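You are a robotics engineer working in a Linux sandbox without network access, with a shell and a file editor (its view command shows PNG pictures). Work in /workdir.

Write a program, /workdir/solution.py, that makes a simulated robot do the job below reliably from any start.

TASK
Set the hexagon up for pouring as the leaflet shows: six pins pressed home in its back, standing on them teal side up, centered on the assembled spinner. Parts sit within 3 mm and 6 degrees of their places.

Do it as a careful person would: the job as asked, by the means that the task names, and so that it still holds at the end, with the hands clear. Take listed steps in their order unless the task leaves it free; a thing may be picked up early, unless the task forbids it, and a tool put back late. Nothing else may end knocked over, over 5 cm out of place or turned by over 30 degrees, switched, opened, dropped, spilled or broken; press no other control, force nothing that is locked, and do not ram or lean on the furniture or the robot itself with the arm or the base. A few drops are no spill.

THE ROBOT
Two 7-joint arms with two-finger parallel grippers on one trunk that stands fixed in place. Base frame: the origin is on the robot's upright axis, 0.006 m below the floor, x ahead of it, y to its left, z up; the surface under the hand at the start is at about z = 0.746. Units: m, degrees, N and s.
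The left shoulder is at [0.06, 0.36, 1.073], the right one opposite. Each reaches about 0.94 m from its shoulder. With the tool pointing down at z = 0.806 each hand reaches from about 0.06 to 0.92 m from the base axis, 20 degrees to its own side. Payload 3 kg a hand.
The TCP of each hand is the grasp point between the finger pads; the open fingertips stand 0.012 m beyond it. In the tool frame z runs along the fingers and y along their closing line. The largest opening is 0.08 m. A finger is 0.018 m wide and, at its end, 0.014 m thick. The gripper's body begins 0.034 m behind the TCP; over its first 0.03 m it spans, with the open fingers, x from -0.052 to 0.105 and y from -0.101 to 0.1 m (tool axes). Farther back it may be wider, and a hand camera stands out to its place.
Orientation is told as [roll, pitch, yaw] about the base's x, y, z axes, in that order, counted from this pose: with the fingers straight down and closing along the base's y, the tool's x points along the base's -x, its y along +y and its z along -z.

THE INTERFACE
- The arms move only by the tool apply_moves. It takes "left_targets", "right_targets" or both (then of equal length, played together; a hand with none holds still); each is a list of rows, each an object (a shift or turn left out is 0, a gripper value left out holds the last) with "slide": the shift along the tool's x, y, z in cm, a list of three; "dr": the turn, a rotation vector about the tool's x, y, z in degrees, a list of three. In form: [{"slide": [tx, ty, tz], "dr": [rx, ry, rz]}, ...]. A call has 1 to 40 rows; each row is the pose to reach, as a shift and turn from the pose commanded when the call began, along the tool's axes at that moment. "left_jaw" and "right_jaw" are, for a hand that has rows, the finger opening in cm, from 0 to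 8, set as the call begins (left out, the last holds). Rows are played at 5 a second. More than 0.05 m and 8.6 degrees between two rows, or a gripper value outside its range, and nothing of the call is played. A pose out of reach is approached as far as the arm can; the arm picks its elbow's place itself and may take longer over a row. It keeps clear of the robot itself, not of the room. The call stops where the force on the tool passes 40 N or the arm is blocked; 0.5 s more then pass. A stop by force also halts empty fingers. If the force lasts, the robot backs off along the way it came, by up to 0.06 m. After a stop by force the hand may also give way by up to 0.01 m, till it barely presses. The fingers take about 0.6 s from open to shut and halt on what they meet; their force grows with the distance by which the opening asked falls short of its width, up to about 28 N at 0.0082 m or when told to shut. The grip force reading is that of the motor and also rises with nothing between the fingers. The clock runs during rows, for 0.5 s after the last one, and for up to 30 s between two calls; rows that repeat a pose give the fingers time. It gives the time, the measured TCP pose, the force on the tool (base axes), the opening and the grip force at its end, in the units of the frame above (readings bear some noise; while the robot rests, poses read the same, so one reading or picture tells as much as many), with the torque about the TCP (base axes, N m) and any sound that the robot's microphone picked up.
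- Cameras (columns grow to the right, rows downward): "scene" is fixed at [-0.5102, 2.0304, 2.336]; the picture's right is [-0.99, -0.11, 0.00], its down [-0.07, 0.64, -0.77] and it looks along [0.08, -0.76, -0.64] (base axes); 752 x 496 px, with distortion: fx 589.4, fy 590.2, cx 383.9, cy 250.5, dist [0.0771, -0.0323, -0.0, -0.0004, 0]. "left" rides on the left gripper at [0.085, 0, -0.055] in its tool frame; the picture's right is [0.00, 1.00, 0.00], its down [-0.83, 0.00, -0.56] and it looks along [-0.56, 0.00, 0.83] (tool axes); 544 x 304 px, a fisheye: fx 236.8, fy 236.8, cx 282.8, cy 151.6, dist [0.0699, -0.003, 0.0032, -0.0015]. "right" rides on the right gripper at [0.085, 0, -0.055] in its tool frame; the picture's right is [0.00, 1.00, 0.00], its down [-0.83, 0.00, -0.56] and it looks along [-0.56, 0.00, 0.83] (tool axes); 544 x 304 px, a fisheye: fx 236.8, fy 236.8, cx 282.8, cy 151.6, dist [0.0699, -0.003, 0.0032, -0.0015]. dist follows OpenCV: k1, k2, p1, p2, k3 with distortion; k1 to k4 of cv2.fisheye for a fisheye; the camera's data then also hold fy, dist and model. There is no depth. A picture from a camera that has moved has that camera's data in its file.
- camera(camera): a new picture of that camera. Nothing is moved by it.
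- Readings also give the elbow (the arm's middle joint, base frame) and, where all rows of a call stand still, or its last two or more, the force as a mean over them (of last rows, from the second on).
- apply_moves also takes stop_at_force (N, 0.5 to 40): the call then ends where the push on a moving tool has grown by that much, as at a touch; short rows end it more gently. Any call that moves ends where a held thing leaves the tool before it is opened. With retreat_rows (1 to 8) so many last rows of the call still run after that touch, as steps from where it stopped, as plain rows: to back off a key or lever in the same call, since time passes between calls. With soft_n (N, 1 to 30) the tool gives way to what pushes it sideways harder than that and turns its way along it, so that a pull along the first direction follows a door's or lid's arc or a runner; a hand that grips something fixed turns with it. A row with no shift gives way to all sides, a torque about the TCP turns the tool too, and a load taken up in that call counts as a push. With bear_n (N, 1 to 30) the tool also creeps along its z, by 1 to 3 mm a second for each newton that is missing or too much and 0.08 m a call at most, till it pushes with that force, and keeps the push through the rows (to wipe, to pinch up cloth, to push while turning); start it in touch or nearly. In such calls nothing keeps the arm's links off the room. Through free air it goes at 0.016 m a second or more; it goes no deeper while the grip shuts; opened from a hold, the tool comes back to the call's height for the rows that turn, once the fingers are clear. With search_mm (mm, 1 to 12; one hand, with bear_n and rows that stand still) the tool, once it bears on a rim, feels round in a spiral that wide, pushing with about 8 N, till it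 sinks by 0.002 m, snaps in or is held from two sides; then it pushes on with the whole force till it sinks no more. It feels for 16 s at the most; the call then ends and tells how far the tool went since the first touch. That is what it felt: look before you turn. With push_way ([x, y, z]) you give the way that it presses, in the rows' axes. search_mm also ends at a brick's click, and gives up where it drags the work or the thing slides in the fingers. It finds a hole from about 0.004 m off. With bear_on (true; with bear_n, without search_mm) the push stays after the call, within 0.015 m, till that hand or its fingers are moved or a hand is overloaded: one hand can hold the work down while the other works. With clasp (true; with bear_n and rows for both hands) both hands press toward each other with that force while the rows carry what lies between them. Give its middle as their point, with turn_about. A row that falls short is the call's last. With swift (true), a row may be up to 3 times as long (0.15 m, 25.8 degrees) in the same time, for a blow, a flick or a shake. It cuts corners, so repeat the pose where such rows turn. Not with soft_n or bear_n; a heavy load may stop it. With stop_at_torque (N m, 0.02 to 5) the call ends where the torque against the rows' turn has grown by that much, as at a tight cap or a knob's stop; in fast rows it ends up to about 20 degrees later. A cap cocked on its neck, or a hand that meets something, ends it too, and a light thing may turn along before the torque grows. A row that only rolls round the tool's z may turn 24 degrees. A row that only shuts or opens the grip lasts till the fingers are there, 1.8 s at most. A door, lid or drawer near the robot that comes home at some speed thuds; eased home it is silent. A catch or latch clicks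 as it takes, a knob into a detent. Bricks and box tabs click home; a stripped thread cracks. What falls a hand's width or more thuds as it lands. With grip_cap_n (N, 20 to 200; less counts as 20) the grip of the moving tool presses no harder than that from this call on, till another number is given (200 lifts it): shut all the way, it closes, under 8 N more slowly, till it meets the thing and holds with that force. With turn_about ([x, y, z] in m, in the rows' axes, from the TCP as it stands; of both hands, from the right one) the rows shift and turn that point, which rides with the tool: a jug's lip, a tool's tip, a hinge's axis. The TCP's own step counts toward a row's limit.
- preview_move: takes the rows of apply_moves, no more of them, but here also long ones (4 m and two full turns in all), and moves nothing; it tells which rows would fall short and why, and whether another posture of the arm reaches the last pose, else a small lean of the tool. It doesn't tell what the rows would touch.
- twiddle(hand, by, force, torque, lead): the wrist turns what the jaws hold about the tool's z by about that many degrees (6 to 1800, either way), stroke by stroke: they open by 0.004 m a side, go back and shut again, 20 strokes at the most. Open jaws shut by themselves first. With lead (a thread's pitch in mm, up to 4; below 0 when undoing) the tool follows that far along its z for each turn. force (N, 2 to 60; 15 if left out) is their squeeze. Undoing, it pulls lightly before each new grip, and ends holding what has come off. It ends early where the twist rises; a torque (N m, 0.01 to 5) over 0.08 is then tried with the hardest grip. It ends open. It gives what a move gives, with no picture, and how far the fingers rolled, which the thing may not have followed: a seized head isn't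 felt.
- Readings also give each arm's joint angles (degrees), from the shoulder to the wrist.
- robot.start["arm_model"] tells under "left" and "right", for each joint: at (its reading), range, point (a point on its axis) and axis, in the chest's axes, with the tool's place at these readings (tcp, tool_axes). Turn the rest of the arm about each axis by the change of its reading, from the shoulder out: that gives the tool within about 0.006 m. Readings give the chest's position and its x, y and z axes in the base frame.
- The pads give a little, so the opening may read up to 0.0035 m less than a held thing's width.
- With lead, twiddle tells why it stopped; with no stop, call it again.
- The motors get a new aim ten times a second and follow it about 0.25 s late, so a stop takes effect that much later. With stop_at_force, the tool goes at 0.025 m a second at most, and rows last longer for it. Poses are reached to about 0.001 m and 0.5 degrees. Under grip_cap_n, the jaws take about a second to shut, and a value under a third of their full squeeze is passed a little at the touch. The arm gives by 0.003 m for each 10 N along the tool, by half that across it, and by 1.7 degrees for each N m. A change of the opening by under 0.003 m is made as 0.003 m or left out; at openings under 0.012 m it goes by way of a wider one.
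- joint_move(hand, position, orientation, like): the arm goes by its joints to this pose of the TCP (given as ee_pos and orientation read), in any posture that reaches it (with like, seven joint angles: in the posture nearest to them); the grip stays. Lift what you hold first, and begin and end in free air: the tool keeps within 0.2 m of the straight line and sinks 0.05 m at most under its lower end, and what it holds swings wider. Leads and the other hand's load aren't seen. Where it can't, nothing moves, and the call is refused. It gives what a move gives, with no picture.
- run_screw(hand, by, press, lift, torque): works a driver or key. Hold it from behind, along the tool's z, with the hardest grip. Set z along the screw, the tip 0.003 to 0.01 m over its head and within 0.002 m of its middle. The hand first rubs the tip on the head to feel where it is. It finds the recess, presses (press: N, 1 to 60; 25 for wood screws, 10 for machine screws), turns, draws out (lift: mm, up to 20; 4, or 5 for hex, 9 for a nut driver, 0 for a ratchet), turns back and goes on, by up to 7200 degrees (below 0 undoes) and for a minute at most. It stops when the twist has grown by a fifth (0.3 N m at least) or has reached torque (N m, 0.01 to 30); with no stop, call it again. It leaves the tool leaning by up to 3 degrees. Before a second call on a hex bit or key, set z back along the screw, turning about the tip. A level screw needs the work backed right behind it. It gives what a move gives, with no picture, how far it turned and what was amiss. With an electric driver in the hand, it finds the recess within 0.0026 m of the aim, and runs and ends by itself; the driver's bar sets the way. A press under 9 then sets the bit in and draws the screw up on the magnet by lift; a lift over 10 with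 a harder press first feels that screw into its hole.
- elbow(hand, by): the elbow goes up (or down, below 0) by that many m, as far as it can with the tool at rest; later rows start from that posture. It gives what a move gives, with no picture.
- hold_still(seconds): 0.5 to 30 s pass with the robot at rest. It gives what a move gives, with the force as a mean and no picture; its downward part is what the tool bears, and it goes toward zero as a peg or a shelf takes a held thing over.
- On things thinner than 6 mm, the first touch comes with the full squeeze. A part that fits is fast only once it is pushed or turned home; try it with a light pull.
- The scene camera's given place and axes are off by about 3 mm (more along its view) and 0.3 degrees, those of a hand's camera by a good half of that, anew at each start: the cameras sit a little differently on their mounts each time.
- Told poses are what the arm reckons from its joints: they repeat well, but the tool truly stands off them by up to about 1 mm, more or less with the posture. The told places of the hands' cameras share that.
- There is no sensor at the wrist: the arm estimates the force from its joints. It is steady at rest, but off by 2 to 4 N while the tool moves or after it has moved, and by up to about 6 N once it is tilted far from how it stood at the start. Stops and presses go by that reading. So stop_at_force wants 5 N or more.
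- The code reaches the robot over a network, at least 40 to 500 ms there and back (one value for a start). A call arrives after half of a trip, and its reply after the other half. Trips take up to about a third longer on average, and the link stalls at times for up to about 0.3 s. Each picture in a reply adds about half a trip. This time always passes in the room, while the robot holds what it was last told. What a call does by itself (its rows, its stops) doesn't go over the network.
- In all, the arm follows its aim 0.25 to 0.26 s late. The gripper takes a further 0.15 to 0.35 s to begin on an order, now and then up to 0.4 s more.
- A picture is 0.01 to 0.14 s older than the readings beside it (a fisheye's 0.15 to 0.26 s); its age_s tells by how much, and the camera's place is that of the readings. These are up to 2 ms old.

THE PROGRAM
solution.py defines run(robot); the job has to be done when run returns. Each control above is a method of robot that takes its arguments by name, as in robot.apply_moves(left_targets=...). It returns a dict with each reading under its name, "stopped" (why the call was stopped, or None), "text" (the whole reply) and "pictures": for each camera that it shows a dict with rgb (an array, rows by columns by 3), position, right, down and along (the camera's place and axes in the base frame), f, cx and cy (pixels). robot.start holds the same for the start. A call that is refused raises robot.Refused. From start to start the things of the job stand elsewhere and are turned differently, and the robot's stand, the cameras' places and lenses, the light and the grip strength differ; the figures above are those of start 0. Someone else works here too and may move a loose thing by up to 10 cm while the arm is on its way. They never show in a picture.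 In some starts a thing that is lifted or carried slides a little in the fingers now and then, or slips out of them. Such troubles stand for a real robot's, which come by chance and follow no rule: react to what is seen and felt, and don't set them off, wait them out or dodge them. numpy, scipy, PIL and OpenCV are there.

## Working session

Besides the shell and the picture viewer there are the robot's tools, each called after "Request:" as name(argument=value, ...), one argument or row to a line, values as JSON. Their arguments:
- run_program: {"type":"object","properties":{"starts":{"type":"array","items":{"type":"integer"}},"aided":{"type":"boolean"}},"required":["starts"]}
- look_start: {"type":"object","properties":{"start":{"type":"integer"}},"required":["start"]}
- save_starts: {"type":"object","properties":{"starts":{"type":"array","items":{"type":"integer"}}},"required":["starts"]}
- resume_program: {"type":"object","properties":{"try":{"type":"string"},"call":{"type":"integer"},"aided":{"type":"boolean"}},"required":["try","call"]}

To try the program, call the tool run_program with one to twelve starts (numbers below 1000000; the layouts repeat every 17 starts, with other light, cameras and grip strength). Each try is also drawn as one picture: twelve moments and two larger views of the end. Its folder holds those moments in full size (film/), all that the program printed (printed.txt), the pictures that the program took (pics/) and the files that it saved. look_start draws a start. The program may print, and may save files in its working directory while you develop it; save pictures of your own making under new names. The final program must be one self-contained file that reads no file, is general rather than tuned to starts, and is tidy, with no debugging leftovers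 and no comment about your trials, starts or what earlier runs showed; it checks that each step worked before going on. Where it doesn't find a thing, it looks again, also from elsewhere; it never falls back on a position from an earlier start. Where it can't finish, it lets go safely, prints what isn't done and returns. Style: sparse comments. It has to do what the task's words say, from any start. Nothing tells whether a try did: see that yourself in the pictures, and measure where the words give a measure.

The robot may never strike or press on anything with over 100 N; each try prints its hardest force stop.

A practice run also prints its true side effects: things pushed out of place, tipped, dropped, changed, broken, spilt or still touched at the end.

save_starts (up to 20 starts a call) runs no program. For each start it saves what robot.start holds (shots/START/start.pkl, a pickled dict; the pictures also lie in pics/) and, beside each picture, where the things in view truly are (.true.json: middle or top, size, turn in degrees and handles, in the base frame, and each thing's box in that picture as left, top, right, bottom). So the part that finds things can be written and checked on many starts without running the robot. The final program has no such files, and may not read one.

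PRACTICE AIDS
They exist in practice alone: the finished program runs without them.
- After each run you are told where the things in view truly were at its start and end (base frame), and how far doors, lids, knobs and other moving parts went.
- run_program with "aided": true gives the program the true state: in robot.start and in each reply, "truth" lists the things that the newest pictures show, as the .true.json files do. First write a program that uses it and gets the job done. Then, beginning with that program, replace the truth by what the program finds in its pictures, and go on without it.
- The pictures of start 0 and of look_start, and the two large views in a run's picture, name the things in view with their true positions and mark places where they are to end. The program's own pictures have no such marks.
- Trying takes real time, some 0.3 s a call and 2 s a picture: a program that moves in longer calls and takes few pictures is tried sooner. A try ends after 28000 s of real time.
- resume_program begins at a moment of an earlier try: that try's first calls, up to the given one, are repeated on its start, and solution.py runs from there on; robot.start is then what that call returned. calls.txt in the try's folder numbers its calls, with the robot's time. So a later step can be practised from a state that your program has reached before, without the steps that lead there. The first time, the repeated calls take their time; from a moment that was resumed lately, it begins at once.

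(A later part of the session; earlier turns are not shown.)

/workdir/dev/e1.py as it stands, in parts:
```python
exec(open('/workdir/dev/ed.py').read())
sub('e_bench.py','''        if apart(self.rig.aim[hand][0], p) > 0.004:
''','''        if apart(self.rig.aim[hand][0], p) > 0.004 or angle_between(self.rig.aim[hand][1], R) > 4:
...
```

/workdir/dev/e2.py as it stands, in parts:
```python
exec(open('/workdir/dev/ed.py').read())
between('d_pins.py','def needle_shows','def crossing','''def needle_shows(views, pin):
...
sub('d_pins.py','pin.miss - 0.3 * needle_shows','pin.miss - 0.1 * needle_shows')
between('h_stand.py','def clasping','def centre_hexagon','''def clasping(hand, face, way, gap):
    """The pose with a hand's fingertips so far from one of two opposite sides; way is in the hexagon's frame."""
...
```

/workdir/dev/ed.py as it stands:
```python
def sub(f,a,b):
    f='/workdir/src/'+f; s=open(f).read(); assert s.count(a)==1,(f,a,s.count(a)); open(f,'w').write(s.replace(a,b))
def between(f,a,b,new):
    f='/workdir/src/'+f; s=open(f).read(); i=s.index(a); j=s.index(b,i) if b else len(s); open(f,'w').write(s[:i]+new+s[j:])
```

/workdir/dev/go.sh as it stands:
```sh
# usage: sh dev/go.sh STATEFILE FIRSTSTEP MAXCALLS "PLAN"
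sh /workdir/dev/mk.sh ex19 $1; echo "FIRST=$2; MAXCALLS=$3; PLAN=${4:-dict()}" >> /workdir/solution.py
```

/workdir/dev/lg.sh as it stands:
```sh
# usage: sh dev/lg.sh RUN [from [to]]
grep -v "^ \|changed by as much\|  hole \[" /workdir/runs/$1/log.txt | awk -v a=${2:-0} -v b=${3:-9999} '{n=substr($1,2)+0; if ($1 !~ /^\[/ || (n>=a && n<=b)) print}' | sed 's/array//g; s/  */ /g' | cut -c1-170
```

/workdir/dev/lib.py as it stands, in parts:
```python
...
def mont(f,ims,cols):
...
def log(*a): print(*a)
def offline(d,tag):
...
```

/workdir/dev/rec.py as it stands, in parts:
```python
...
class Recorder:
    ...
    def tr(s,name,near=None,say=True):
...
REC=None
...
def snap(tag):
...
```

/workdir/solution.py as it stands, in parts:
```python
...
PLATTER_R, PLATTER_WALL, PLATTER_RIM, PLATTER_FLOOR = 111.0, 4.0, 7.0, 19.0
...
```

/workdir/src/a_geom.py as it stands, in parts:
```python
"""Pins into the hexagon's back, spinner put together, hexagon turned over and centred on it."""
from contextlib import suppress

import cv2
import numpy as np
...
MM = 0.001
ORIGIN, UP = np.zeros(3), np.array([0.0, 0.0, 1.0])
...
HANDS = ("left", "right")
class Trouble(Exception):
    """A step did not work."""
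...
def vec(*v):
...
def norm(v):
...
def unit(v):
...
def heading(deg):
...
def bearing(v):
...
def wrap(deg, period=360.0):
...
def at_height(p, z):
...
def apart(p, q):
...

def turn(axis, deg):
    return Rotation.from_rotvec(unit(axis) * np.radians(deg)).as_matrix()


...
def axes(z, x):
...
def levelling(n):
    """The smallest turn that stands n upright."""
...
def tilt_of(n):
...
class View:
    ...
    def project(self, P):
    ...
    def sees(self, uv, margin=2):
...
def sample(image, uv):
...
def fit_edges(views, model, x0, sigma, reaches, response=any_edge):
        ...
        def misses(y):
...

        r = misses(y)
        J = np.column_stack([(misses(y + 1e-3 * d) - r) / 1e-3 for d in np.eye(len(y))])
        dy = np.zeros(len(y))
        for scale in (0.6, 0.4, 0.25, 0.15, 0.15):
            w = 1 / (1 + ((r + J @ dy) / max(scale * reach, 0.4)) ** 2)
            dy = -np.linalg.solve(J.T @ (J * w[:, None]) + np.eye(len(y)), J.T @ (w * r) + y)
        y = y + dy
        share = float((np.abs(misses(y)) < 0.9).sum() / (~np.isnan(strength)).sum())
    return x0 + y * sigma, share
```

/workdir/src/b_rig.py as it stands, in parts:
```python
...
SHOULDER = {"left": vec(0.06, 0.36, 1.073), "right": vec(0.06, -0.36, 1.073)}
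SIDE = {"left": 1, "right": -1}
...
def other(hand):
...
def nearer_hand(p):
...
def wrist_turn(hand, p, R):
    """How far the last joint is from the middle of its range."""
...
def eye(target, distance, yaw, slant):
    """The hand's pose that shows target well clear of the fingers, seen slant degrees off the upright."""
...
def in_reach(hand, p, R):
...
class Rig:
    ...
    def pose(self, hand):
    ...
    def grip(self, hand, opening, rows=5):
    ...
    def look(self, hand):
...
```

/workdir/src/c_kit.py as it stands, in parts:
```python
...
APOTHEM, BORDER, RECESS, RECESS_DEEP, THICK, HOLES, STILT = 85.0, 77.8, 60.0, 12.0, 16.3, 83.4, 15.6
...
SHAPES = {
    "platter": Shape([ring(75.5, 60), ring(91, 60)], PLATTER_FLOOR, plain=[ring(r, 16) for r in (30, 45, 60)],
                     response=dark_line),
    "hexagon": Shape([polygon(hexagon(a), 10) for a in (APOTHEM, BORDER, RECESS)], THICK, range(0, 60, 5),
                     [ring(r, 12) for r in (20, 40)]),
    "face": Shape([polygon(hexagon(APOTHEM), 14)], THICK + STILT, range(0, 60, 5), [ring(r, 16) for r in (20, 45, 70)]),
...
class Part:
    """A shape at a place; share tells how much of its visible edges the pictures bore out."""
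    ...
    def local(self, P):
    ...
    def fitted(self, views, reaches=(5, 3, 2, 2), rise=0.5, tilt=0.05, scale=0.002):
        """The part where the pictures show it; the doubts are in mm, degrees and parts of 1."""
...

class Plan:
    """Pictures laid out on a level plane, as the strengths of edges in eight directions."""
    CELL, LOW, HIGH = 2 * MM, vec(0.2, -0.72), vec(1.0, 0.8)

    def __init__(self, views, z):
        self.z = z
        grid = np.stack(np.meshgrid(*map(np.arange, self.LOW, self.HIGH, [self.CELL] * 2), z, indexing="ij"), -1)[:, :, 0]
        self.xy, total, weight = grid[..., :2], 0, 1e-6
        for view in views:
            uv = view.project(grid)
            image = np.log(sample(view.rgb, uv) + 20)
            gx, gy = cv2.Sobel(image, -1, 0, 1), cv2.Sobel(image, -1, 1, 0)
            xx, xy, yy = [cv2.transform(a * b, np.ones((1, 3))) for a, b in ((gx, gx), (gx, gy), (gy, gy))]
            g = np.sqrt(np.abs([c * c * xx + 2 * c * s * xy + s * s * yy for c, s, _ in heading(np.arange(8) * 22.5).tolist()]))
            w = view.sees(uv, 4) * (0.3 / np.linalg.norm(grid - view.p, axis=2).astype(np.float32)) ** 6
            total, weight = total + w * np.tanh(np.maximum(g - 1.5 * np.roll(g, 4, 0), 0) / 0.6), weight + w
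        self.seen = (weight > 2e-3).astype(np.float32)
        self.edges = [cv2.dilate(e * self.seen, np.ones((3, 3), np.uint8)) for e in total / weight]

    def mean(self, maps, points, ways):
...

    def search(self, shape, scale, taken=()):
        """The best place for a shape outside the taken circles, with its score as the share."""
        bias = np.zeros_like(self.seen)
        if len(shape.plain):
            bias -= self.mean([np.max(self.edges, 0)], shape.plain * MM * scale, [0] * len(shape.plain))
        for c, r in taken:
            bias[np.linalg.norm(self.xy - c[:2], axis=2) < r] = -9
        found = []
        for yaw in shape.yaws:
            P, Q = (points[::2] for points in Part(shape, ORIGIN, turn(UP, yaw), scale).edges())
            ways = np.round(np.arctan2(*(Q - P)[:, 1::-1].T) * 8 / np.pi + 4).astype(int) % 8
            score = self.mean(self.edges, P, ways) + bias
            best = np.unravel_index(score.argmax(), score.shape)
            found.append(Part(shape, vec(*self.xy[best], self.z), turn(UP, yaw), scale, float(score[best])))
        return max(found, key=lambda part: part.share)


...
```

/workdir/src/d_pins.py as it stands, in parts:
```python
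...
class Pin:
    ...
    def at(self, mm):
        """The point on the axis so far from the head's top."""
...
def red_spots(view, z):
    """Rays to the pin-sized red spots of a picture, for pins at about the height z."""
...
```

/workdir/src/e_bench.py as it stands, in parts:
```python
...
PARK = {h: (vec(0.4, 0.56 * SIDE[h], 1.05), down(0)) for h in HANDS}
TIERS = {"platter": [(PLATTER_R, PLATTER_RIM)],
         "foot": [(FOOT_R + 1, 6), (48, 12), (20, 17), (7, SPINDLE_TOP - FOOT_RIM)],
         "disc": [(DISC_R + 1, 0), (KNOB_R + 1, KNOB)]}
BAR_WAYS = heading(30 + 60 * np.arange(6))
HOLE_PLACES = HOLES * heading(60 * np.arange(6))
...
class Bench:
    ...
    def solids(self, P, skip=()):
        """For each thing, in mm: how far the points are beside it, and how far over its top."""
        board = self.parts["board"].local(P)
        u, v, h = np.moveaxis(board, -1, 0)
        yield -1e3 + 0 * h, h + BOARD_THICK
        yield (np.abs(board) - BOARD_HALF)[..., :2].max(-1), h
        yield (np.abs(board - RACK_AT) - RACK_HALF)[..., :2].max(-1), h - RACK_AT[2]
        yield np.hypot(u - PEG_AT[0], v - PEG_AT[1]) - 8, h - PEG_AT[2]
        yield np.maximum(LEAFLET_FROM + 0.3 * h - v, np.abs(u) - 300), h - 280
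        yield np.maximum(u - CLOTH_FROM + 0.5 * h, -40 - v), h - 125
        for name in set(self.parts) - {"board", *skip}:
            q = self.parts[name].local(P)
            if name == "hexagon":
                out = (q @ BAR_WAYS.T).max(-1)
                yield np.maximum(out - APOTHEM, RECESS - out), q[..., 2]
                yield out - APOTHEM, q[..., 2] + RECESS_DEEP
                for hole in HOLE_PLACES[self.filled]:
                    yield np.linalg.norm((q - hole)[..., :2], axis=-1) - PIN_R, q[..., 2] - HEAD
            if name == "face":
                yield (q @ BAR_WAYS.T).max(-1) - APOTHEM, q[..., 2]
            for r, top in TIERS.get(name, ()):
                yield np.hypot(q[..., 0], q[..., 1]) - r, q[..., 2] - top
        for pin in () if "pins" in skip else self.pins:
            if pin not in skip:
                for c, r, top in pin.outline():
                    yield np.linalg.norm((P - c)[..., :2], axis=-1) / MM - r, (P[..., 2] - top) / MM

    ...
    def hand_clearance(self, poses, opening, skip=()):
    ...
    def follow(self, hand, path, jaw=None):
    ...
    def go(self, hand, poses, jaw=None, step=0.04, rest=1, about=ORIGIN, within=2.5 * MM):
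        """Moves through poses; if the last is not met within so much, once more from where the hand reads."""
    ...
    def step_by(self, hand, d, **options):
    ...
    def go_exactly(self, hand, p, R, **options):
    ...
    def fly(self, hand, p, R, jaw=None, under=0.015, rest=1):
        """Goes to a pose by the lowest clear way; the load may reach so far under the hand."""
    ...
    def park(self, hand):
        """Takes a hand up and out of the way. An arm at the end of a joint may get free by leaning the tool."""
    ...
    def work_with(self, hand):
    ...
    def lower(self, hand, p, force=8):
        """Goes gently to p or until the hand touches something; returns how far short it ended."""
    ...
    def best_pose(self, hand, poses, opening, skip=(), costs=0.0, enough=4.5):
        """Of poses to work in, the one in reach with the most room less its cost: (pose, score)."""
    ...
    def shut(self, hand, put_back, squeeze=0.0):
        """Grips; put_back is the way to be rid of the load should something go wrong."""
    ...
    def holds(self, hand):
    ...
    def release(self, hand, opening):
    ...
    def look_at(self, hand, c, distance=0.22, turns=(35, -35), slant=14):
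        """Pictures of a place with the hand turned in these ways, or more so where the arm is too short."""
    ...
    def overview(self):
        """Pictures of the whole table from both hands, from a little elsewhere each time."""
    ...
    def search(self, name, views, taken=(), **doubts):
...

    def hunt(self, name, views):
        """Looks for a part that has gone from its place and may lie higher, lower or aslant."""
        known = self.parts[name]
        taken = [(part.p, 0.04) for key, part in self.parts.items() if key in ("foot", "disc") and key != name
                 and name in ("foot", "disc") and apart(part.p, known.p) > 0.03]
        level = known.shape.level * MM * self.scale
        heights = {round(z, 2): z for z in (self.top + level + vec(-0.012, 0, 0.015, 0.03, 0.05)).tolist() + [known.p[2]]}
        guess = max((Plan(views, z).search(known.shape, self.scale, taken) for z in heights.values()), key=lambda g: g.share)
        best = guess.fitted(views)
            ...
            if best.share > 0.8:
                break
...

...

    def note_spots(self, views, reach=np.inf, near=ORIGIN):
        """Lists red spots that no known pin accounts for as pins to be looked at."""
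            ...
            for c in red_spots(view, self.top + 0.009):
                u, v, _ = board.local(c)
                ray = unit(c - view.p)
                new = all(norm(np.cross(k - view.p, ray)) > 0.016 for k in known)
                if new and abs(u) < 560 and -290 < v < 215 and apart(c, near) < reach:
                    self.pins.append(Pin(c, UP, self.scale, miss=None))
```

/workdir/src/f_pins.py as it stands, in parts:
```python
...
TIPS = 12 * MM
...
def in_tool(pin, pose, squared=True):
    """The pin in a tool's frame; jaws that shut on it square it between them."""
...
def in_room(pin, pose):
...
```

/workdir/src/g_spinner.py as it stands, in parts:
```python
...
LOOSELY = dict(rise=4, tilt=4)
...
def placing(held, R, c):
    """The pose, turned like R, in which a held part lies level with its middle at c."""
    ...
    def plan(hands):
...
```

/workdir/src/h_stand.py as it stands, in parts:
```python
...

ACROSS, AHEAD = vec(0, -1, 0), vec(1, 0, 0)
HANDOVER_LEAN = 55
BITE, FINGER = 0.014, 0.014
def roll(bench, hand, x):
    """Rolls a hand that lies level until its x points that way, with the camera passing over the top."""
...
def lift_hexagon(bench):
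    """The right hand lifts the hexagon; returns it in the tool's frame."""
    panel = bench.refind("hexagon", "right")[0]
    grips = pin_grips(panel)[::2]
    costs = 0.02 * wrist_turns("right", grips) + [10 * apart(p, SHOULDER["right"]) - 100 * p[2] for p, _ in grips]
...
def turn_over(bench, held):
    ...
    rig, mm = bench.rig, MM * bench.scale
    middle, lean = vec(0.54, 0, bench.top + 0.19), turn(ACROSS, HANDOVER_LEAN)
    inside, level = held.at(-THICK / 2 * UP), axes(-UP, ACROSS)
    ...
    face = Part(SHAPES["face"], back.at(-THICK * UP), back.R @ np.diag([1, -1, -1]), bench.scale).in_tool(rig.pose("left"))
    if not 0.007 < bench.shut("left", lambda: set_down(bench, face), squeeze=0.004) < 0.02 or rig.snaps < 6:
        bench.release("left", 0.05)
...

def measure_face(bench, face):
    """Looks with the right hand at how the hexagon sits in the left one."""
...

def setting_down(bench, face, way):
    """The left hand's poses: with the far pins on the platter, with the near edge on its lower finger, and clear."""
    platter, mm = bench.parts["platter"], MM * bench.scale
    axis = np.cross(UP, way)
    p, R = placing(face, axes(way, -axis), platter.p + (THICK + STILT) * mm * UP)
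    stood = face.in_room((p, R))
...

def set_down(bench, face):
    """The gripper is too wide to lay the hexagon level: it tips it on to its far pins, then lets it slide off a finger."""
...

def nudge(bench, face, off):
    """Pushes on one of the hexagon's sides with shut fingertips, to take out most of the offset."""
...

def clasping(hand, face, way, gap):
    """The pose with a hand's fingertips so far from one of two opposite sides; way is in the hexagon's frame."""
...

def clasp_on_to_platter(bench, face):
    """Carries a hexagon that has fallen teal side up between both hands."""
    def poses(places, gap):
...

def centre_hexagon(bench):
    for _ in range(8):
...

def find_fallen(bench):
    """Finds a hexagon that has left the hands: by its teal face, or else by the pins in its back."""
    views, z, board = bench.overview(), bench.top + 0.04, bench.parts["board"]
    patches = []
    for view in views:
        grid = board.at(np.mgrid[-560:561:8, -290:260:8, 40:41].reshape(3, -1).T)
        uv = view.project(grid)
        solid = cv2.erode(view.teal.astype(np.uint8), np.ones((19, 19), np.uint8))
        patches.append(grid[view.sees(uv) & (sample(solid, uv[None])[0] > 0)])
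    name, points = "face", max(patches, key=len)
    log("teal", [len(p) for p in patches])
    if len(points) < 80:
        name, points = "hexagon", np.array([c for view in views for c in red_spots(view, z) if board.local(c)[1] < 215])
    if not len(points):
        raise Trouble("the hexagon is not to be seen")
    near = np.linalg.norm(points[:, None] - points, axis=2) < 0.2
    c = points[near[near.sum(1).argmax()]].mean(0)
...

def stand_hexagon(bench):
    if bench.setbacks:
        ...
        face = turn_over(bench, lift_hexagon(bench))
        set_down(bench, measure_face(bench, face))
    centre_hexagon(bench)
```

View /workdir/runs/034_start34/film.png

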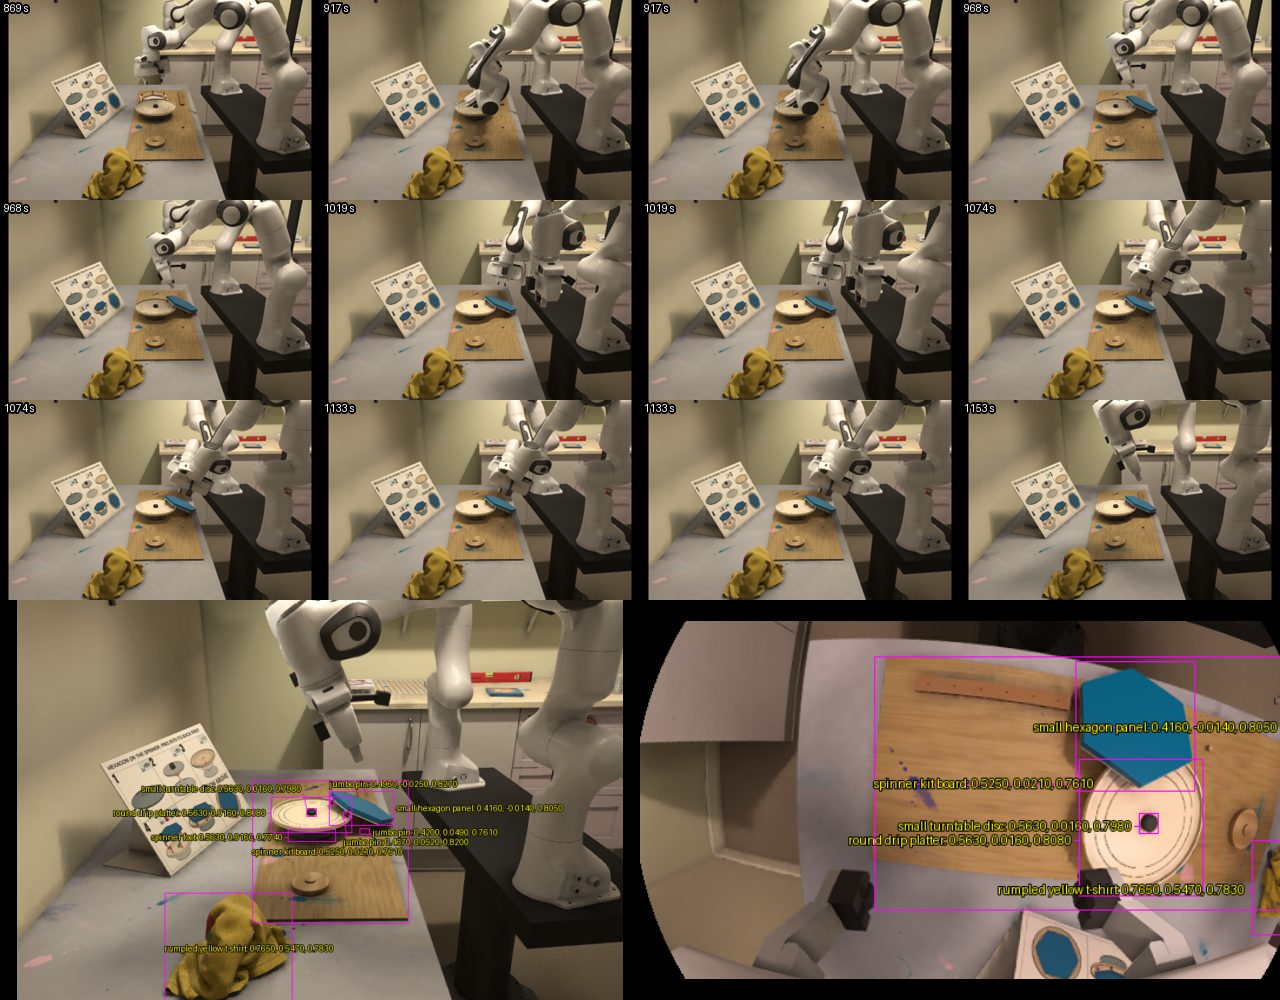

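```bash
cd /workdir && cat > dev/e3.py <<'E'
exec(open('/workdir/dev/ed.py').read())
between('h_stand.py','def measure_face','def setting_down','''def measure_face(bench, hand, face):
    """Looks with the other hand at how the hexagon sits in this one."""
    expected, views = face.in_room(bench.rig.pose(hand)), []
    for d in (-0.035, 0.025):
        bench.go(other(hand), [eye(expected.p + d * AHEAD, 0.21, 0, 0)], jaw=0.08, rest=2)
        views.append(bench.rig.look(other(hand)))
    bench.work_with(hand)
    guesses = [expected, Plan(views, expected.p[2]).search(expected.shape, bench.scale)]
    seen = max((guess.fitted(views, (10, 7, 5, 3, 2), rise=5, tilt=5) for guess in guesses), key=lambda part: part.share)
    log("face in hand", np.round((seen.p - expected.p) / MM, 1), np.round(seen.R[:, 2], 3), round(wrap(bearing(seen.R[:, 0]), 60), 1), round(seen.share, 2))
    REC.tr("panel"), log(seen.at(-THICK / 2 * UP))
    if seen.share < 0.55 or not bench.holds(hand):
        raise Trouble("the hexagon is not in the hand")
    return seen.in_tool(bench.rig.pose(hand))


''')
sub('h_stand.py','''"""The left hand's poses: with''','''"""The hand's poses: with''')
sub('h_stand.py','''placing(face, axes(way, -axis), platter''','''placing(face, axes(way, axis * face.R[1, 2]), platter''')
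between('h_stand.py','def set_down','def nudge','''def set_down(bench, hand, face):
    """The gripper is too wide to lay the hexagon level: it tips it on to its far pins, then lets it slide off a finger."""
    rig, platter = bench.rig, bench.parts["platter"]

    def room(plan):
        gap = bench.hand_clearance(plan[0], 0.05, ["platter", "disc", "foot", "face"]).min()
        return min(gap, 10) + 100 * all(in_reach(hand, *pose) for pose in plan[0])

    ways = heading(bearing(platter.p - SHOULDER[hand]) - SIDE[hand] * vec(50, 35, 65, 20, 80))
    ((p, R), tipped, clear), contact = max((setting_down(bench, face, way) for way in ways), key=room)
    bench.work_with(hand)
    if face.in_room(rig.aim[hand]).R[2, 2] < 0.9 and abs(rig.aim[hand][1][2, 2]) < 0.3:
        roll(bench, hand, -AHEAD)
    bench.go(hand, [(p + 0.06 * UP, R)], step=0.02, rest=0)
    bench.go_exactly(hand, p + 0.012 * UP, R, step=0.01)
    bench.lower(hand, p - 2 * MM * UP)
    bench.parts["face"] = Part(face.shape, platter.p + (THICK + STILT) * MM * bench.scale * UP,
                               face.in_room(placing(face, R, ORIGIN)).R, bench.scale)
    snap("tilted")
    bench.release(hand, 0.028)
    rig.grip(hand, 0.05)
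    snap("50")
    bench.go(hand, [tipped], step=0.005, about=contact)
    snap("tipped")
    bench.go(hand, [clear], step=0.003)
    bench.step_by(hand, -0.04 * clear[1][:, 2], step=0.006, rest=0)
    bench.step_by(hand, 0.06 * UP, rest=0)
    snap("away")


''')
sub('h_stand.py','lambda: set_down(bench, face)','lambda: set_down(bench, "left", face)')
sub('h_stand.py','set_down(bench, measure_face(bench, face))','set_down(bench, "left", measure_face(bench, "left", face))')
between('h_stand.py','def clasping','def centre_hexagon','''def scooping(face, way, side, pitch, bite):
    """Poses that get the lower of the open fingers under one side and raise it, till the jaws can shut on it."""
    feet = face.at(HOLE_PLACES[HOLE_PLACES @ way < -1] - 5.8 * way - (THICK + STILT) * UP)
    pivot, edge = feet[feet[:, 2].argmin()], face.at(APOTHEM * way - THICK * UP)
    level, inward, along = levelling(face.R[:, 2]), -face.R @ way, face.R @ np.cross(way, UP)
    R = axes(inward, side * along)
    first, last = turn(along, pitch + np.degrees(np.arcsin(inward[2]))) @ R, level @ turn(along, pitch) @ R
    rise, twist = (Rotation.from_matrix(S).as_rotvec() for S in (level @ turn(along, pitch - 11), last @ first.T))
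    poses = []
    for t in np.linspace(0, 1, 18) ** 1.5:
        S, Q = Rotation.from_rotvec(t * rise).as_matrix(), Rotation.from_rotvec(t * twist).as_matrix() @ first
        contact = vec(0, -0.04 * side, TIPS - bite - t * (BITE + 3 * MM - bite))
        poses.append((pivot + S @ (edge + MM * inward - pivot) - Q @ contact, Q))
    return [(poses[0][0] - (bite + 6 * MM) * inward, first)] + poses


def scoop(bench, face):
    """Picks up a hexagon that has fallen teal side up; returns the hand and the face in it."""
    options = []
    for hand, way, side, pitch, bite in product(HANDS, BAR_WAYS, (1, -1), (52, 60), (7 * MM, 12 * MM)):
        poses = scooping(face, way, side, pitch, bite)
        p, R = poses[1]
        if (face.R @ way)[2] > -0.1 and in_reach(hand, p, R):
            room = min(bench.best_pose(hand, [pose], 0.08, ["face"])[1] for pose in poses[:2] + poses[6::6])
            ease = 3 * R[:, 2] @ unit(at_height(p - SHOULDER[hand], 0)) - 0.01 * abs(wrist_turn(hand, p, R))
            options.append((room + ease + 0.4 * bite / MM - 0.1 * pitch - 10 * abs(R[2, 0]), hand, way, side, poses))
    score, hand, way, side, poses = max(options, key=lambda option: option[0], default=[-np.inf] * 5)
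    if score == -np.inf:
        raise Trouble("the fallen hexagon can't be got at")
    (p, R), (q, Q) = poses[0], poses[-1]
    log("scoop", hand, R[:, 2], R[:, 0], round(score, 1), sum(o[0] > -np.inf for o in options))
    bench.work_with(hand)
    bench.fly(hand, p + 0.04 * UP, R, 0.08, under=0)
    bench.go_exactly(hand, p + 0.008 * UP, R, step=0.012)
    bench.lower(hand, p)
    bench.lower(hand, poses[1][0])
    snap("under")
    bench.follow(hand, poses[2:] + poses[-1:])
    snap("raised")
    turned = axes(vec(0, side, 0), -UP) @ axes(UP, way).T
    held = Part(face.shape, vec(0, side * THICK / 2, APOTHEM) * MM * bench.scale + (TIPS - BITE) * UP, turned, bench.scale)
    bench.rig.grip(hand, 0.04)
    if not 0.007 < bench.shut(hand, lambda: set_down(bench, hand, held), squeeze=0.004) < 0.02:
        bench.release(hand, 0.08)
        raise Trouble("the fingers did not get the hexagon's edge")
    snap("shut")
    R = axes(SIDE[hand] * ACROSS, side * SIDE[hand] * AHEAD)
    middle = at_height(MIDAIR, bench.top + MIDAIR[2])
    high = at_height(q + Q @ held.p, middle[2])
    bench.go(hand, [(high - Q @ held.p, Q), (middle - R @ held.p, R)], step=0.015, about=held.p, rest=2)
    return hand, held


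''')
sub('h_stand.py','''            clasp_on_to_platter(bench, face)
''','''            hand, held = scoop(bench, face)
            set_down(bench, hand, measure_face(bench, hand, held))
''')
sub('h_stand.py','''ACROSS, AHEAD = vec(0, -1, 0), vec(1, 0, 0)
''','''ACROSS, AHEAD, MIDAIR = vec(0, -1, 0), vec(1, 0, 0), vec(0.54, 0, 0.19)
''')
sub('h_stand.py','vec(0.54, 0, bench.top + 0.19)','MIDAIR + bench.top * UP')
sub('h_stand.py','at_height(MIDAIR, bench.top + MIDAIR[2])','MIDAIR + bench.top * UP')
sub('a_geom.py','from contextlib import suppress\n','from contextlib import suppress\nfrom itertools import product\n')
E
python3 dev/e3.py; cat > dev/x9.py <<'E'
exec(open('/workdir/dev/lib.py').read())
bench=offline('runs/034_start34','trouble59')
def stop(*a,**k): raise Trouble('planned')
bench.work_with=stop
P=bench.parts['platter'].p
for a in range(0,360,45):
  for tilt,r,z in ((25,0.16,0.0575),(0,0.22,0.032),(0,0.17,0.032),(5,0.04,0.081)):
    face=Part(SHAPES['face'],at_height(P+r*heading(a),bench.top+z),turn(np.cross(UP,heading(a)),tilt)@turn(UP,a*1.3),bench.scale); bench.parts['face']=face
    print(a,tilt,r,end=' '); t=time.time()
    try: scoop(bench,face)
    except Trouble as e:
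        if 'planned' not in str(e): print(e)
print(time.time()-t)
E
python3 dev/x9.py
```

```text
0 25 0.16 the fallen hexagon can't be got at
0 0 0.22 the fallen hexagon can't be got at
0 0 0.17 the fallen hexagon can't be got at
0 5 0.04 the fallen hexagon can't be got at
45 25 0.16 scoop right [ 0.578  0.224 -0.784] [ 0.496 -0.86   0.12 ] 2.3 14
45 0 0.22 scoop left [ 0.525 -0.322 -0.788] [ 0.522  0.853 -0.   ] 3.2 2
45 0 0.17 scoop left [ 0.525 -0.322 -0.788] [ 0.522  0.853 -0.   ] 3.3 10
45 5 0.04 the fallen hexagon can't be got at
90 25 0.16 scoop right [ 0.043  0.498 -0.866] [-0.999  0.047 -0.022] 3.4 24
90 0 0.22 scoop left [ 0.516 -0.335 -0.788] [0.545 0.839 0.   ] 3.1 18
90 0 0.17 scoop right [ 0.549  0.28  -0.788] [ 0.454 -0.891 -0.   ] 3.6 17
90 5 0.04 scoop left [-0.029 -0.615 -0.788] [-0.999  0.052 -0.005] 3.5 12
135 25 0.16 scoop right [-0.536  0.307 -0.787] [-0.578 -0.812  0.077] 0.6 16
135 0 0.22 scoop right [ 0.556  0.265 -0.788] [ 0.431 -0.903  0.   ] 5.6 32
135 0 0.17 scoop right [ 0.556  0.265 -0.788] [ 0.431 -0.903  0.   ] 3.6 25
135 5 0.04 scoop left [ 0.404 -0.295 -0.866] [ 0.567  0.824 -0.016] 4.2 16
180 25 0.16 scoop right [ 0.399  0.577 -0.712] [-0.901  0.105 -0.42 ] 1.1 36
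180 0 0.22 scoop right [ 0.562  0.25  -0.788] [ 0.407 -0.914  0.   ] 4.1 56
180 0 0.17 scoop right [ 0.562  0.25  -0.788] [ 0.407 -0.914  0.   ] 5.7 40
180 5 0.04 scoop right [ 0.574  0.224 -0.787] [ 0.405 -0.914  0.035] 2.6 11
225 25 0.16 scoop left [ 0.694 -0.107 -0.712] [0.543 0.728 0.419] 1.2 26
225 0 0.22 scoop left [ 0.397 -0.304 -0.866] [0.609 0.793 0.   ] 3.7 32
225 0 0.17 scoop left [ 0.488 -0.375 -0.788] [0.609 0.793 0.   ] 3.6 20
225 5 0.04 scoop right [ 0.558  0.261 -0.788] [ 0.384 -0.923 -0.033] 3.0 10
270 25 0.16 scoop left [-0.139 -0.601 -0.787] [-0.988  0.142  0.066] 1.6 12
270 0 0.22 scoop left [ 0.478 -0.387 -0.788] [0.629 0.777 0.   ] 3.6 18
270 0 0.17 scoop right [ 0.575  0.221 -0.788] [ 0.358 -0.934 -0.   ] 3.5 12
270 5 0.04 scoop right [ 0.066  0.496 -0.866] [-0.988  0.156  0.014] 3.3 16
315 25 0.16 scoop left [ 0.396 -0.306 -0.866] [0.655 0.755 0.033] 3.3 28
315 0 0.22 the fallen hexagon can't be got at
315 0 0.17 scoop right [ 0.58   0.206 -0.788] [ 0.334 -0.943 -0.   ] 3.5 3
315 5 0.04 the fallen hexagon can't be got at
0.17501401901245117
```

```bash
cd /workdir && cat > dev/e4.py <<'E'
exec(open('/workdir/dev/ed.py').read())
sub('e_bench.py','"platter": [(PLATTER_R, PLATTER_RIM)]','"platter": [(PLATTER_R, 0)]')
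sub('e_bench.py','''            for r, top in TIERS.get(name, ()):
                yield np.hypot(q[..., 0], q[..., 1]) - r, q[..., 2] - top
''','''            radius = np.hypot(q[..., 0], q[..., 1])
            if name == "platter":
                yield np.maximum(radius - PLATTER_R, PLATTER_R - PLATTER_WALL - radius), q[..., 2] - PLATTER_RIM
            for r, top in TIERS.get(name, ()):
                yield radius - r, q[..., 2] - top
''')
E
python3 dev/e4.py; python3 dev/x9.py | grep "can't"; sh dev/go.sh runs/028_start34/state_mount_platter.pkl 4 130 "dict(left=[7])"; echo "SNAP=True" >> solution.py
```

```text
0 0 0.22 the fallen hexagon can't be got at
0 0 0.17 the fallen hexagon can't be got at
315 0 0.22 the fallen hexagon can't be got at
```

Request:
resume_program(
  try="028_start34",
  call=409,
  aided=true,
)

```text
start 34: the program ran to its end; ended at 1176 s after 133 calls; force stops 0; side effects: none; picture: runs/035_start34/film.png
truly, at the start (base frame, m): spinner foot middle [0.563, 0.016, 0.774], turned -97.0 degrees; small turntable disc middle [0.417, 0.054, 0.775], turned 82.0 degrees; round drip platter middle [0.599, 0.313, 0.775], turned -97.0 degrees; small hexagon panel middle [0.549, -0.219, 0.762], turned -150.0 degrees; jumbo pin middle [0.337, -0.096, 0.753], turned 180.0 degrees; jumbo pin middle [0.328, -0.141, 0.753], turned -95.0 degrees; jumbo pin middle [0.376, -0.2, 0.769], turned 83.0 degrees; jumbo pin middle [0.341, -0.234, 0.761], turned 128.0 degrees; jumbo pin middle [0.383, -0.323, 0.761], turned -145.0 degrees; jumbo pin middle [0.414, -0.373, 0.761], turned -145.0 degrees; spinner kit board middle [0.524, 0.021, 0.761], turned -97.0 degrees
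truly, at the end (base frame, m): spinner foot middle [0.563, 0.016, 0.774], turned -97.0 degrees; small turntable disc middle [0.563, 0.016, 0.798], turned 81.0 degrees; round drip platter middle [0.563, 0.016, 0.808], turned -98.0 degrees; small hexagon panel middle [0.379, 0.01, 0.794], turned -109.0 degrees; jumbo pin middle [0.431, -0.054, 0.805], turned 5.0 degrees; jumbo pin middle [0.337, 0.075, 0.76], turned 106.0 degrees; jumbo pin middle [0.41, 0.088, 0.798], turned 85.0 degrees; jumbo pin middle [0.359, -0.067, 0.768], turned 23.0 degrees; jumbo pin middle [0.458, 0.023, 0.82], turned 7.0 degrees; spinner kit board middle [0.525, 0.021, 0.761], turned -97.0 degrees
While standing the hexagon on the platter's middle: the left hand was stopped: the held thing left the tool
While standing the hexagon on the platter's middle: the face can't be found
While standing the hexagon on the platter's middle: the left hand was stopped: out of reach
```

```bash
cd /workdir && sh dev/lg.sh $(ls runs | tail -1) 25 175
```

```text
[29 938s] INJECTED SLIP left [0.5393, 0.0832, 0.9433] [-92.4, 83.4, -2.2]
[29 946s] stopped: the held thing left the tool
[29 946s] TROUBLE the left hand was stopped: the held thing left the tool
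[32 955s] CHECKPOINT trouble32
[38 961s] teal [133, 162, 0, 0]
[38 961s] fallen face [0.381 0.0111 0.7931]
[38 961s] TRUTH panel [0.379, 0.01, 0.794] -109.0 153 [0.734, 0.854]
[38 961s] TRUTH platter [0.563, 0.016, 0.808] -98.0 0 [0.802, 0.814]
[43 974s] refind face [0.5 2.8 5.3] 11.0 0.47
[43 974s] hunt face 0.54 0.62 [0.5928 0.0173 0.7732] 0.0
[47 986s] refind face [ 0.2 -1.7 2.1] 5.0 0.43
[47 986s] hunt face 0.61 0.55 [ 0.8417 -0.1417 0.7939] 20.9
[54 999s] hunt face 0.47 0.59 [ 0.9231 -0.068 0.7802] 15.5
[61 1019s] refind face [-2.4 -1.9 2.4] 15.7 0.45
[61 1019s] hunt face 0.5 0.48 [0.5474 0.0276 0.8004] 0.0
[68 1033s] hunt face 0.36 0.91 [0.9342 0.5501 0.7841] 24.3
[75 1054s] refind face [ 1.7 -1.1 1.6] 23.8 0.42
[75 1054s] hunt face 0.3 0.8 [0.3386 0.5154 0.7767] 6.6
[83 1069s] hunt face 0.36 0.86 [ 0.2207 -0.2214 0.7874] 18.1
[83 1069s] TROUBLE the face can't be found
[87 1081s] CHECKPOINT trouble87
[93 1088s] teal [186, 168, 9, 36]
[93 1088s] fallen face [0.3827 0.0107 0.7931]
[93 1088s] TRUTH panel [0.379, 0.01, 0.794] -109.0 153 [0.734, 0.854]
[93 1088s] TRUTH platter [0.563, 0.016, 0.808] -98.0 0 [0.802, 0.814]
[99 1101s] refind face [-4.1 4.2 4.7] 15.6 0.5
[99 1101s] hunt face 0.55 0.68 [0.5918 0.017 0.7733] 0.0
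[103 1112s] refind face [-0.4 0.7 0.9] 2.9 0.43
[103 1112s] hunt face 0.58 0.67 [ 0.8501 -0.1401 0.7926] 31.9
[110 1125s] hunt face 0.36 0.74 [ 0.2161 -0.425 0.8352] 0.0
[117 1146s] text: left hand out of reach, approached as far as the arm can: row 15 (row 15: the arm would meet the other arm; short by 0.003 m and 5.0 degrees)
[117 1146s] TROUBLE the left hand was stopped: out of reach
[121 1160s] CHECKPOINT trouble121
[127 1167s] teal [135, 165, 0, 0]
[127 1167s] fallen face [0.3808 0.0114 0.7931]
[127 1167s] TRUTH panel [0.379, 0.01, 0.794] -109.0 153 [0.734, 0.854]
[127 1167s] TRUTH platter [0.563, 0.016, 0.808] -98.0 0 [0.802, 0.814]
[131 1175s] Traceback (most recent call last):
RuntimeError: call limit
```

```bash
cd /workdir && cat > dev/x10.py <<'E'
exec(open('/workdir/dev/lib.py').read())
d='runs/035_start34'; bench=offline(d,'trouble32'); V=views(d,bench.rig.mount)
O=[v for v in V if 32<v.n<=38]; C=[v for v in V if 38<v.n<=43]
mont('m.png',[v.rgb for v in O+C],2)
E
python3 dev/x10.py
```

```text
(no output)
```

View /workdir/m.png

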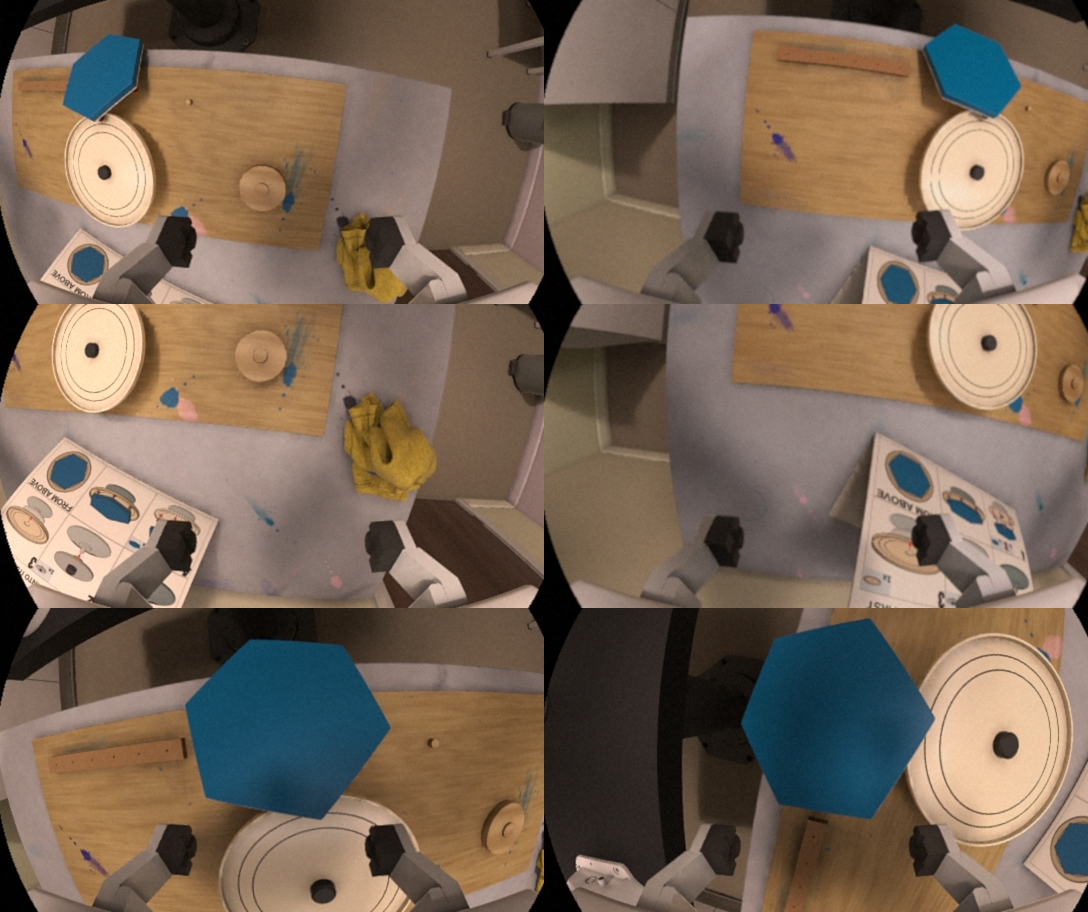

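```bash
cd /workdir && cat > dev/e5.py <<'E'
exec(open('/workdir/dev/ed.py').read())
between('e_bench.py','    def hunt(','    def note_spots','''    def teal_middle(self, views):
        """The middle of a large teal patch on the table, or None."""
        grid = self.parts["board"].at(np.mgrid[-560:561:8, -290:260:8, 50:51].reshape(3, -1).T)
        patches = []
        for view in views:
            uv, solid = view.project(grid), cv2.erode(view.teal.astype(np.uint8), np.ones((19, 19), np.uint8))
            patches.append(grid[view.sees(uv) & (sample(solid, uv[None])[0] > 0)])
        points = max(patches, key=len)
        log("teal", [len(p) for p in patches])
        return middle_of_most(points) if len(points) > 60 else None

    def guesses(self, name, views):
        known = self.parts[name]
        if name == "face":
            c = self.teal_middle(views)
            return [] if c is None else [Part(known.shape, c, turn(UP, a), self.scale) for a in (0, 15, 30, 45)]
        taken = [(part.p, 0.04) for key, part in self.parts.items()
                 if {key, name} == {"foot", "disc"} and apart(part.p, known.p) > 0.03]
        heights = [*(self.top + known.shape.level * MM * self.scale + vec(-0.012, 0, 0.015, 0.03, 0.05)), known.p[2]]
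        found = [Plan(views, z).search(known.shape, self.scale, taken, self.parts["board"]) for z in heights]
        spun = [Part(known.shape, known.p, turn(UP, a), self.scale) for a in known.shape.yaws[::3]]
        return [max(found, key=lambda part: part.share)] + spun

    def hunt(self, name, views):
        """Looks for a part that has gone from its place and may lie higher, lower or aslant."""
        guesses = self.guesses(name, views)
        if not guesses:
            return None
        best = guesses[0].fitted(views)
        leans = [np.eye(3)] + [turn(heading(a), lean) for lean in (12, 28) for a in range(0, 360, 45)]
        for S, guess in product(leans, guesses):
            if best.share > 0.85:
                break
            fit = guess.turned(S, guess.p).fitted(views, (14, 12, 9, 6, 4, 3, 2), rise=12, tilt=8)
            best = fit if fit.share > best.share + 0.08 else best
        log("hunt", name, round(guesses[0].share, 2), round(best.share, 2), best.p, round(tilt_of(best.R[:, 2]), 1))
        return best if best.share > 0.4 else None

    def refind(self, name, hand, slant=14, **doubts):
        """Measures a part from close by; looks farther if it is not where it was."""
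        known = first = self.parts[name]
        for attempt in range(4):
            views = self.look_at(hand, known.p, turns=(35, -35) if attempt < 2 else (70, 0, -70), slant=slant)
            part = known.fitted(views, **doubts)
            log("refind", name, np.round((part.p - known.p) / MM, 1), round(tilt_of(part.R[:, 2]), 1), round(part.share, 2))
            found = None if part.share > 0.85 else self.hunt(name, views)
            if found and found.share > part.share:
                part = found.fitted(views, **doubts)
            if part.share > 0.65 and apart(part.p, known.p) < 0.03:
                self.parts[name] = part
                return part, views
            if attempt or part.share < 0.65:
                self.park(hand)
                found = self.hunt(name, self.overview()) or found
            self.parts[name] = known = found or first
            if tilt_of(known.R[:, 2]) > 2 or abs(known.p[2] - first.p[2]) > 2 * MM:
                doubts = dict(rise=5, tilt=4)
        self.parts[name] = first
        raise Trouble(f"the {name} can't be found")

''')
sub('e_bench.py','''                u, v, _ = board.local(c)
                ray''','''                ray''')
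sub('e_bench.py','if new and abs(u) < 560 and -290 < v < 215 and apart','if new and on_table(board, c) and apart')
sub('c_kit.py','''class Plan:''','''def on_table(board, P):
    """Whether points lie on the table before the leaflet."""
    u, v, _ = np.moveaxis(board.local(P), -1, 0)
    return (np.abs(u) < 560) & (v > -290) & (v < 215)


class Plan:''')
sub('c_kit.py','self.xy, total, weight = grid[..., :2], 0, 1e-6','self.grid, total, weight = grid, 0, 1e-6')
sub('c_kit.py','''        self.z = z
''','')
sub('c_kit.py','def search(self, shape, scale, taken=()):','def search(self, shape, scale, taken=(), board=None):')
sub('c_kit.py','''            bias[np.linalg.norm(self.xy - c[:2], axis=2) < r] = -9
''','''            bias[np.linalg.norm((self.grid - c)[..., :2], axis=2) < r] = -9
        if board:
            bias[~on_table(board, self.grid)] = -9
''')
sub('c_kit.py','vec(*self.xy[best], self.z)','self.grid[best].copy()')
sub('a_geom.py','''def turn(axis''','''def middle_of_most(points, width=0.2):
    near = np.linalg.norm(points[:, None] - points, axis=2) < width
    return points[near[near.sum(1).argmax()]].mean(0)


def turn(axis''')
between('h_stand.py','def find_fallen','def stand_hexagon','''def find_fallen(bench):
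    """Finds a hexagon that has left the hands: by its teal face, or else by the pins in its back."""
    views = bench.overview()
    name, c = "face", bench.teal_middle(views)
    if c is None:
        pins = [c for view in views for c in red_spots(view, bench.top + 0.04) if on_table(bench.parts["board"], c)]
        if not pins:
            raise Trouble("the hexagon is not to be seen")
        name, c = "hexagon", middle_of_most(np.array(pins))
    log("fallen", name, c), REC.tr("panel"), REC.tr("platter")
    bench.parts = {key: part for key, part in bench.parts.items() if key not in ("hexagon", "face")}
    bench.parts[name] = Part(SHAPES[name], c, np.eye(3), bench.scale)
    bench.refind(name, nearer_hand(c), slant=0, **LOOSELY)


''')
sub('h_stand.py','''    panel = bench.refind("hexagon", "right")[0]
    grips = pin_grips''','''    panel = bench.refind("hexagon", "right", **LOOSELY if bench.setbacks else {})[0]
    grips = pin_grips''')
sub('a_geom.py','''        share = float((np.abs(misses(y)) < 0.9).sum() / (~np.isnan(strength)).sum())''','''        share = float((np.abs(misses(y)) < 0.9).sum() / max((~np.isnan(strength)).sum(), 0.25 * len(strength) / len(views)))''')
E
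python3 dev/e5.py; cat > dev/x10.py <<'E'
exec(open('/workdir/dev/lib.py').read())
for d,tag,a in (('runs/035_start34','trouble32',32),('runs/035_start34','trouble87',87),('runs/034_start34','trouble29',29)):
    bench=offline(d,tag); V=views(d,bench.rig.mount)
    O=[v for v in V if a<v.n][:4]; C=[v for v in V if a<v.n][4:6]
    bench.parts['face']=Part(SHAPES['face'],bench.teal_middle(O),np.eye(3),bench.scale)
    for W in (O,C): t=time.time(); bench.hunt('face',W); print(time.time()-t)
E
python3 dev/x10.py
```

```text
teal [122, 158, 0, 0]
teal [122, 158, 0, 0]
hunt face 0.0 0.56 [0.377 0.013 0.795] 21.9
1.7793681621551514
teal [261, 258]
hunt face 0.0 0.96 [0.375 0.01  0.799] 26.1
0.024816036224365234
teal [178, 155, 11, 33]
teal [178, 155, 11, 33]
hunt face 0.0 0.66 [0.377 0.01  0.797] 22.6
1.810762643814087
teal [257, 256]
hunt face 0.0 0.98 [0.375 0.01  0.799] 26.1
0.027077436447143555
teal [129, 194, 0, 0]
teal [129, 194, 0, 0]
hunt face 0.0 0.65 [ 0.409 -0.012  0.81 ] 21.7
1.81254243850708
teal [297, 292]
hunt face 0.0 0.99 [ 0.407 -0.013  0.81 ] 25.2
0.026096105575561523
```

```bash
cd /workdir && sed -i 's/0.25 \* len(strength) \/ len(views)/0.15 * len(strength) \/ len(views)/' src/a_geom.py && sh dev/go.sh runs/028_start34/state_mount_platter.pkl 4 130 "dict(left=[7])"; echo "SNAP=True" >> solution.py
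```

```text
(no output)
```

Request:
resume_program(
  try="028_start34",
  call=409,
  aided=true,
)

```text
start 34: the program ran to its end; ended at 1125 s after 133 calls; force stops 0; side effects: spin canvas on the floor; spin pin0 on the floor; spin pin1 on the floor; spin pin2 on the floor; spin pin3 on the floor; spin pin4 on the floor; picture: runs/036_start34/film.png
truly, at the start (base frame, m): spinner foot middle [0.563, 0.016, 0.774], turned -97.0 degrees; small turntable disc middle [0.417, 0.054, 0.775], turned 82.0 degrees; round drip platter middle [0.599, 0.313, 0.775], turned -97.0 degrees; small hexagon panel middle [0.549, -0.219, 0.762], turned -150.0 degrees; jumbo pin middle [0.337, -0.096, 0.753], turned 180.0 degrees; jumbo pin middle [0.328, -0.141, 0.753], turned -95.0 degrees; jumbo pin middle [0.376, -0.2, 0.769], turned 83.0 degrees; jumbo pin middle [0.341, -0.234, 0.761], turned 128.0 degrees; jumbo pin middle [0.383, -0.323, 0.761], turned -145.0 degrees; jumbo pin middle [0.414, -0.373, 0.761], turned -145.0 degrees; spinner kit board middle [0.524, 0.021, 0.761], turned -97.0 degrees
truly, at the end (base frame, m): spinner foot middle [0.563, 0.016, 0.774], turned -97.0 degrees; small turntable disc middle [0.563, 0.016, 0.798], turned 83.0 degrees; round drip platter middle [0.562, 0.017, 0.808], turned -96.0 degrees; small hexagon panel middle [0.323, 0.069, 0.015], turned -137.0 degrees; spinner kit board middle [0.525, 0.021, 0.761], turned -97.0 degrees
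While standing the hexagon on the platter's middle: the left hand was stopped: the held thing left the tool
While standing the hexagon on the platter's middle: the fingers did not get the hexagon's edge
While standing the hexagon on the platter's middle: the hexagon is not to be seen
While standing the hexagon on the platter's middle: the hexagon is not to be seen
While standing the hexagon on the platter's middle: the hexagon is not to be seen
While standing the hexagon on the platter's middle: the hexagon is not to be seen
While standing the hexagon on the platter's middle: the hexagon is not to be seen
While standing the hexagon on the platter's middle: the hexagon is not to be seen
```

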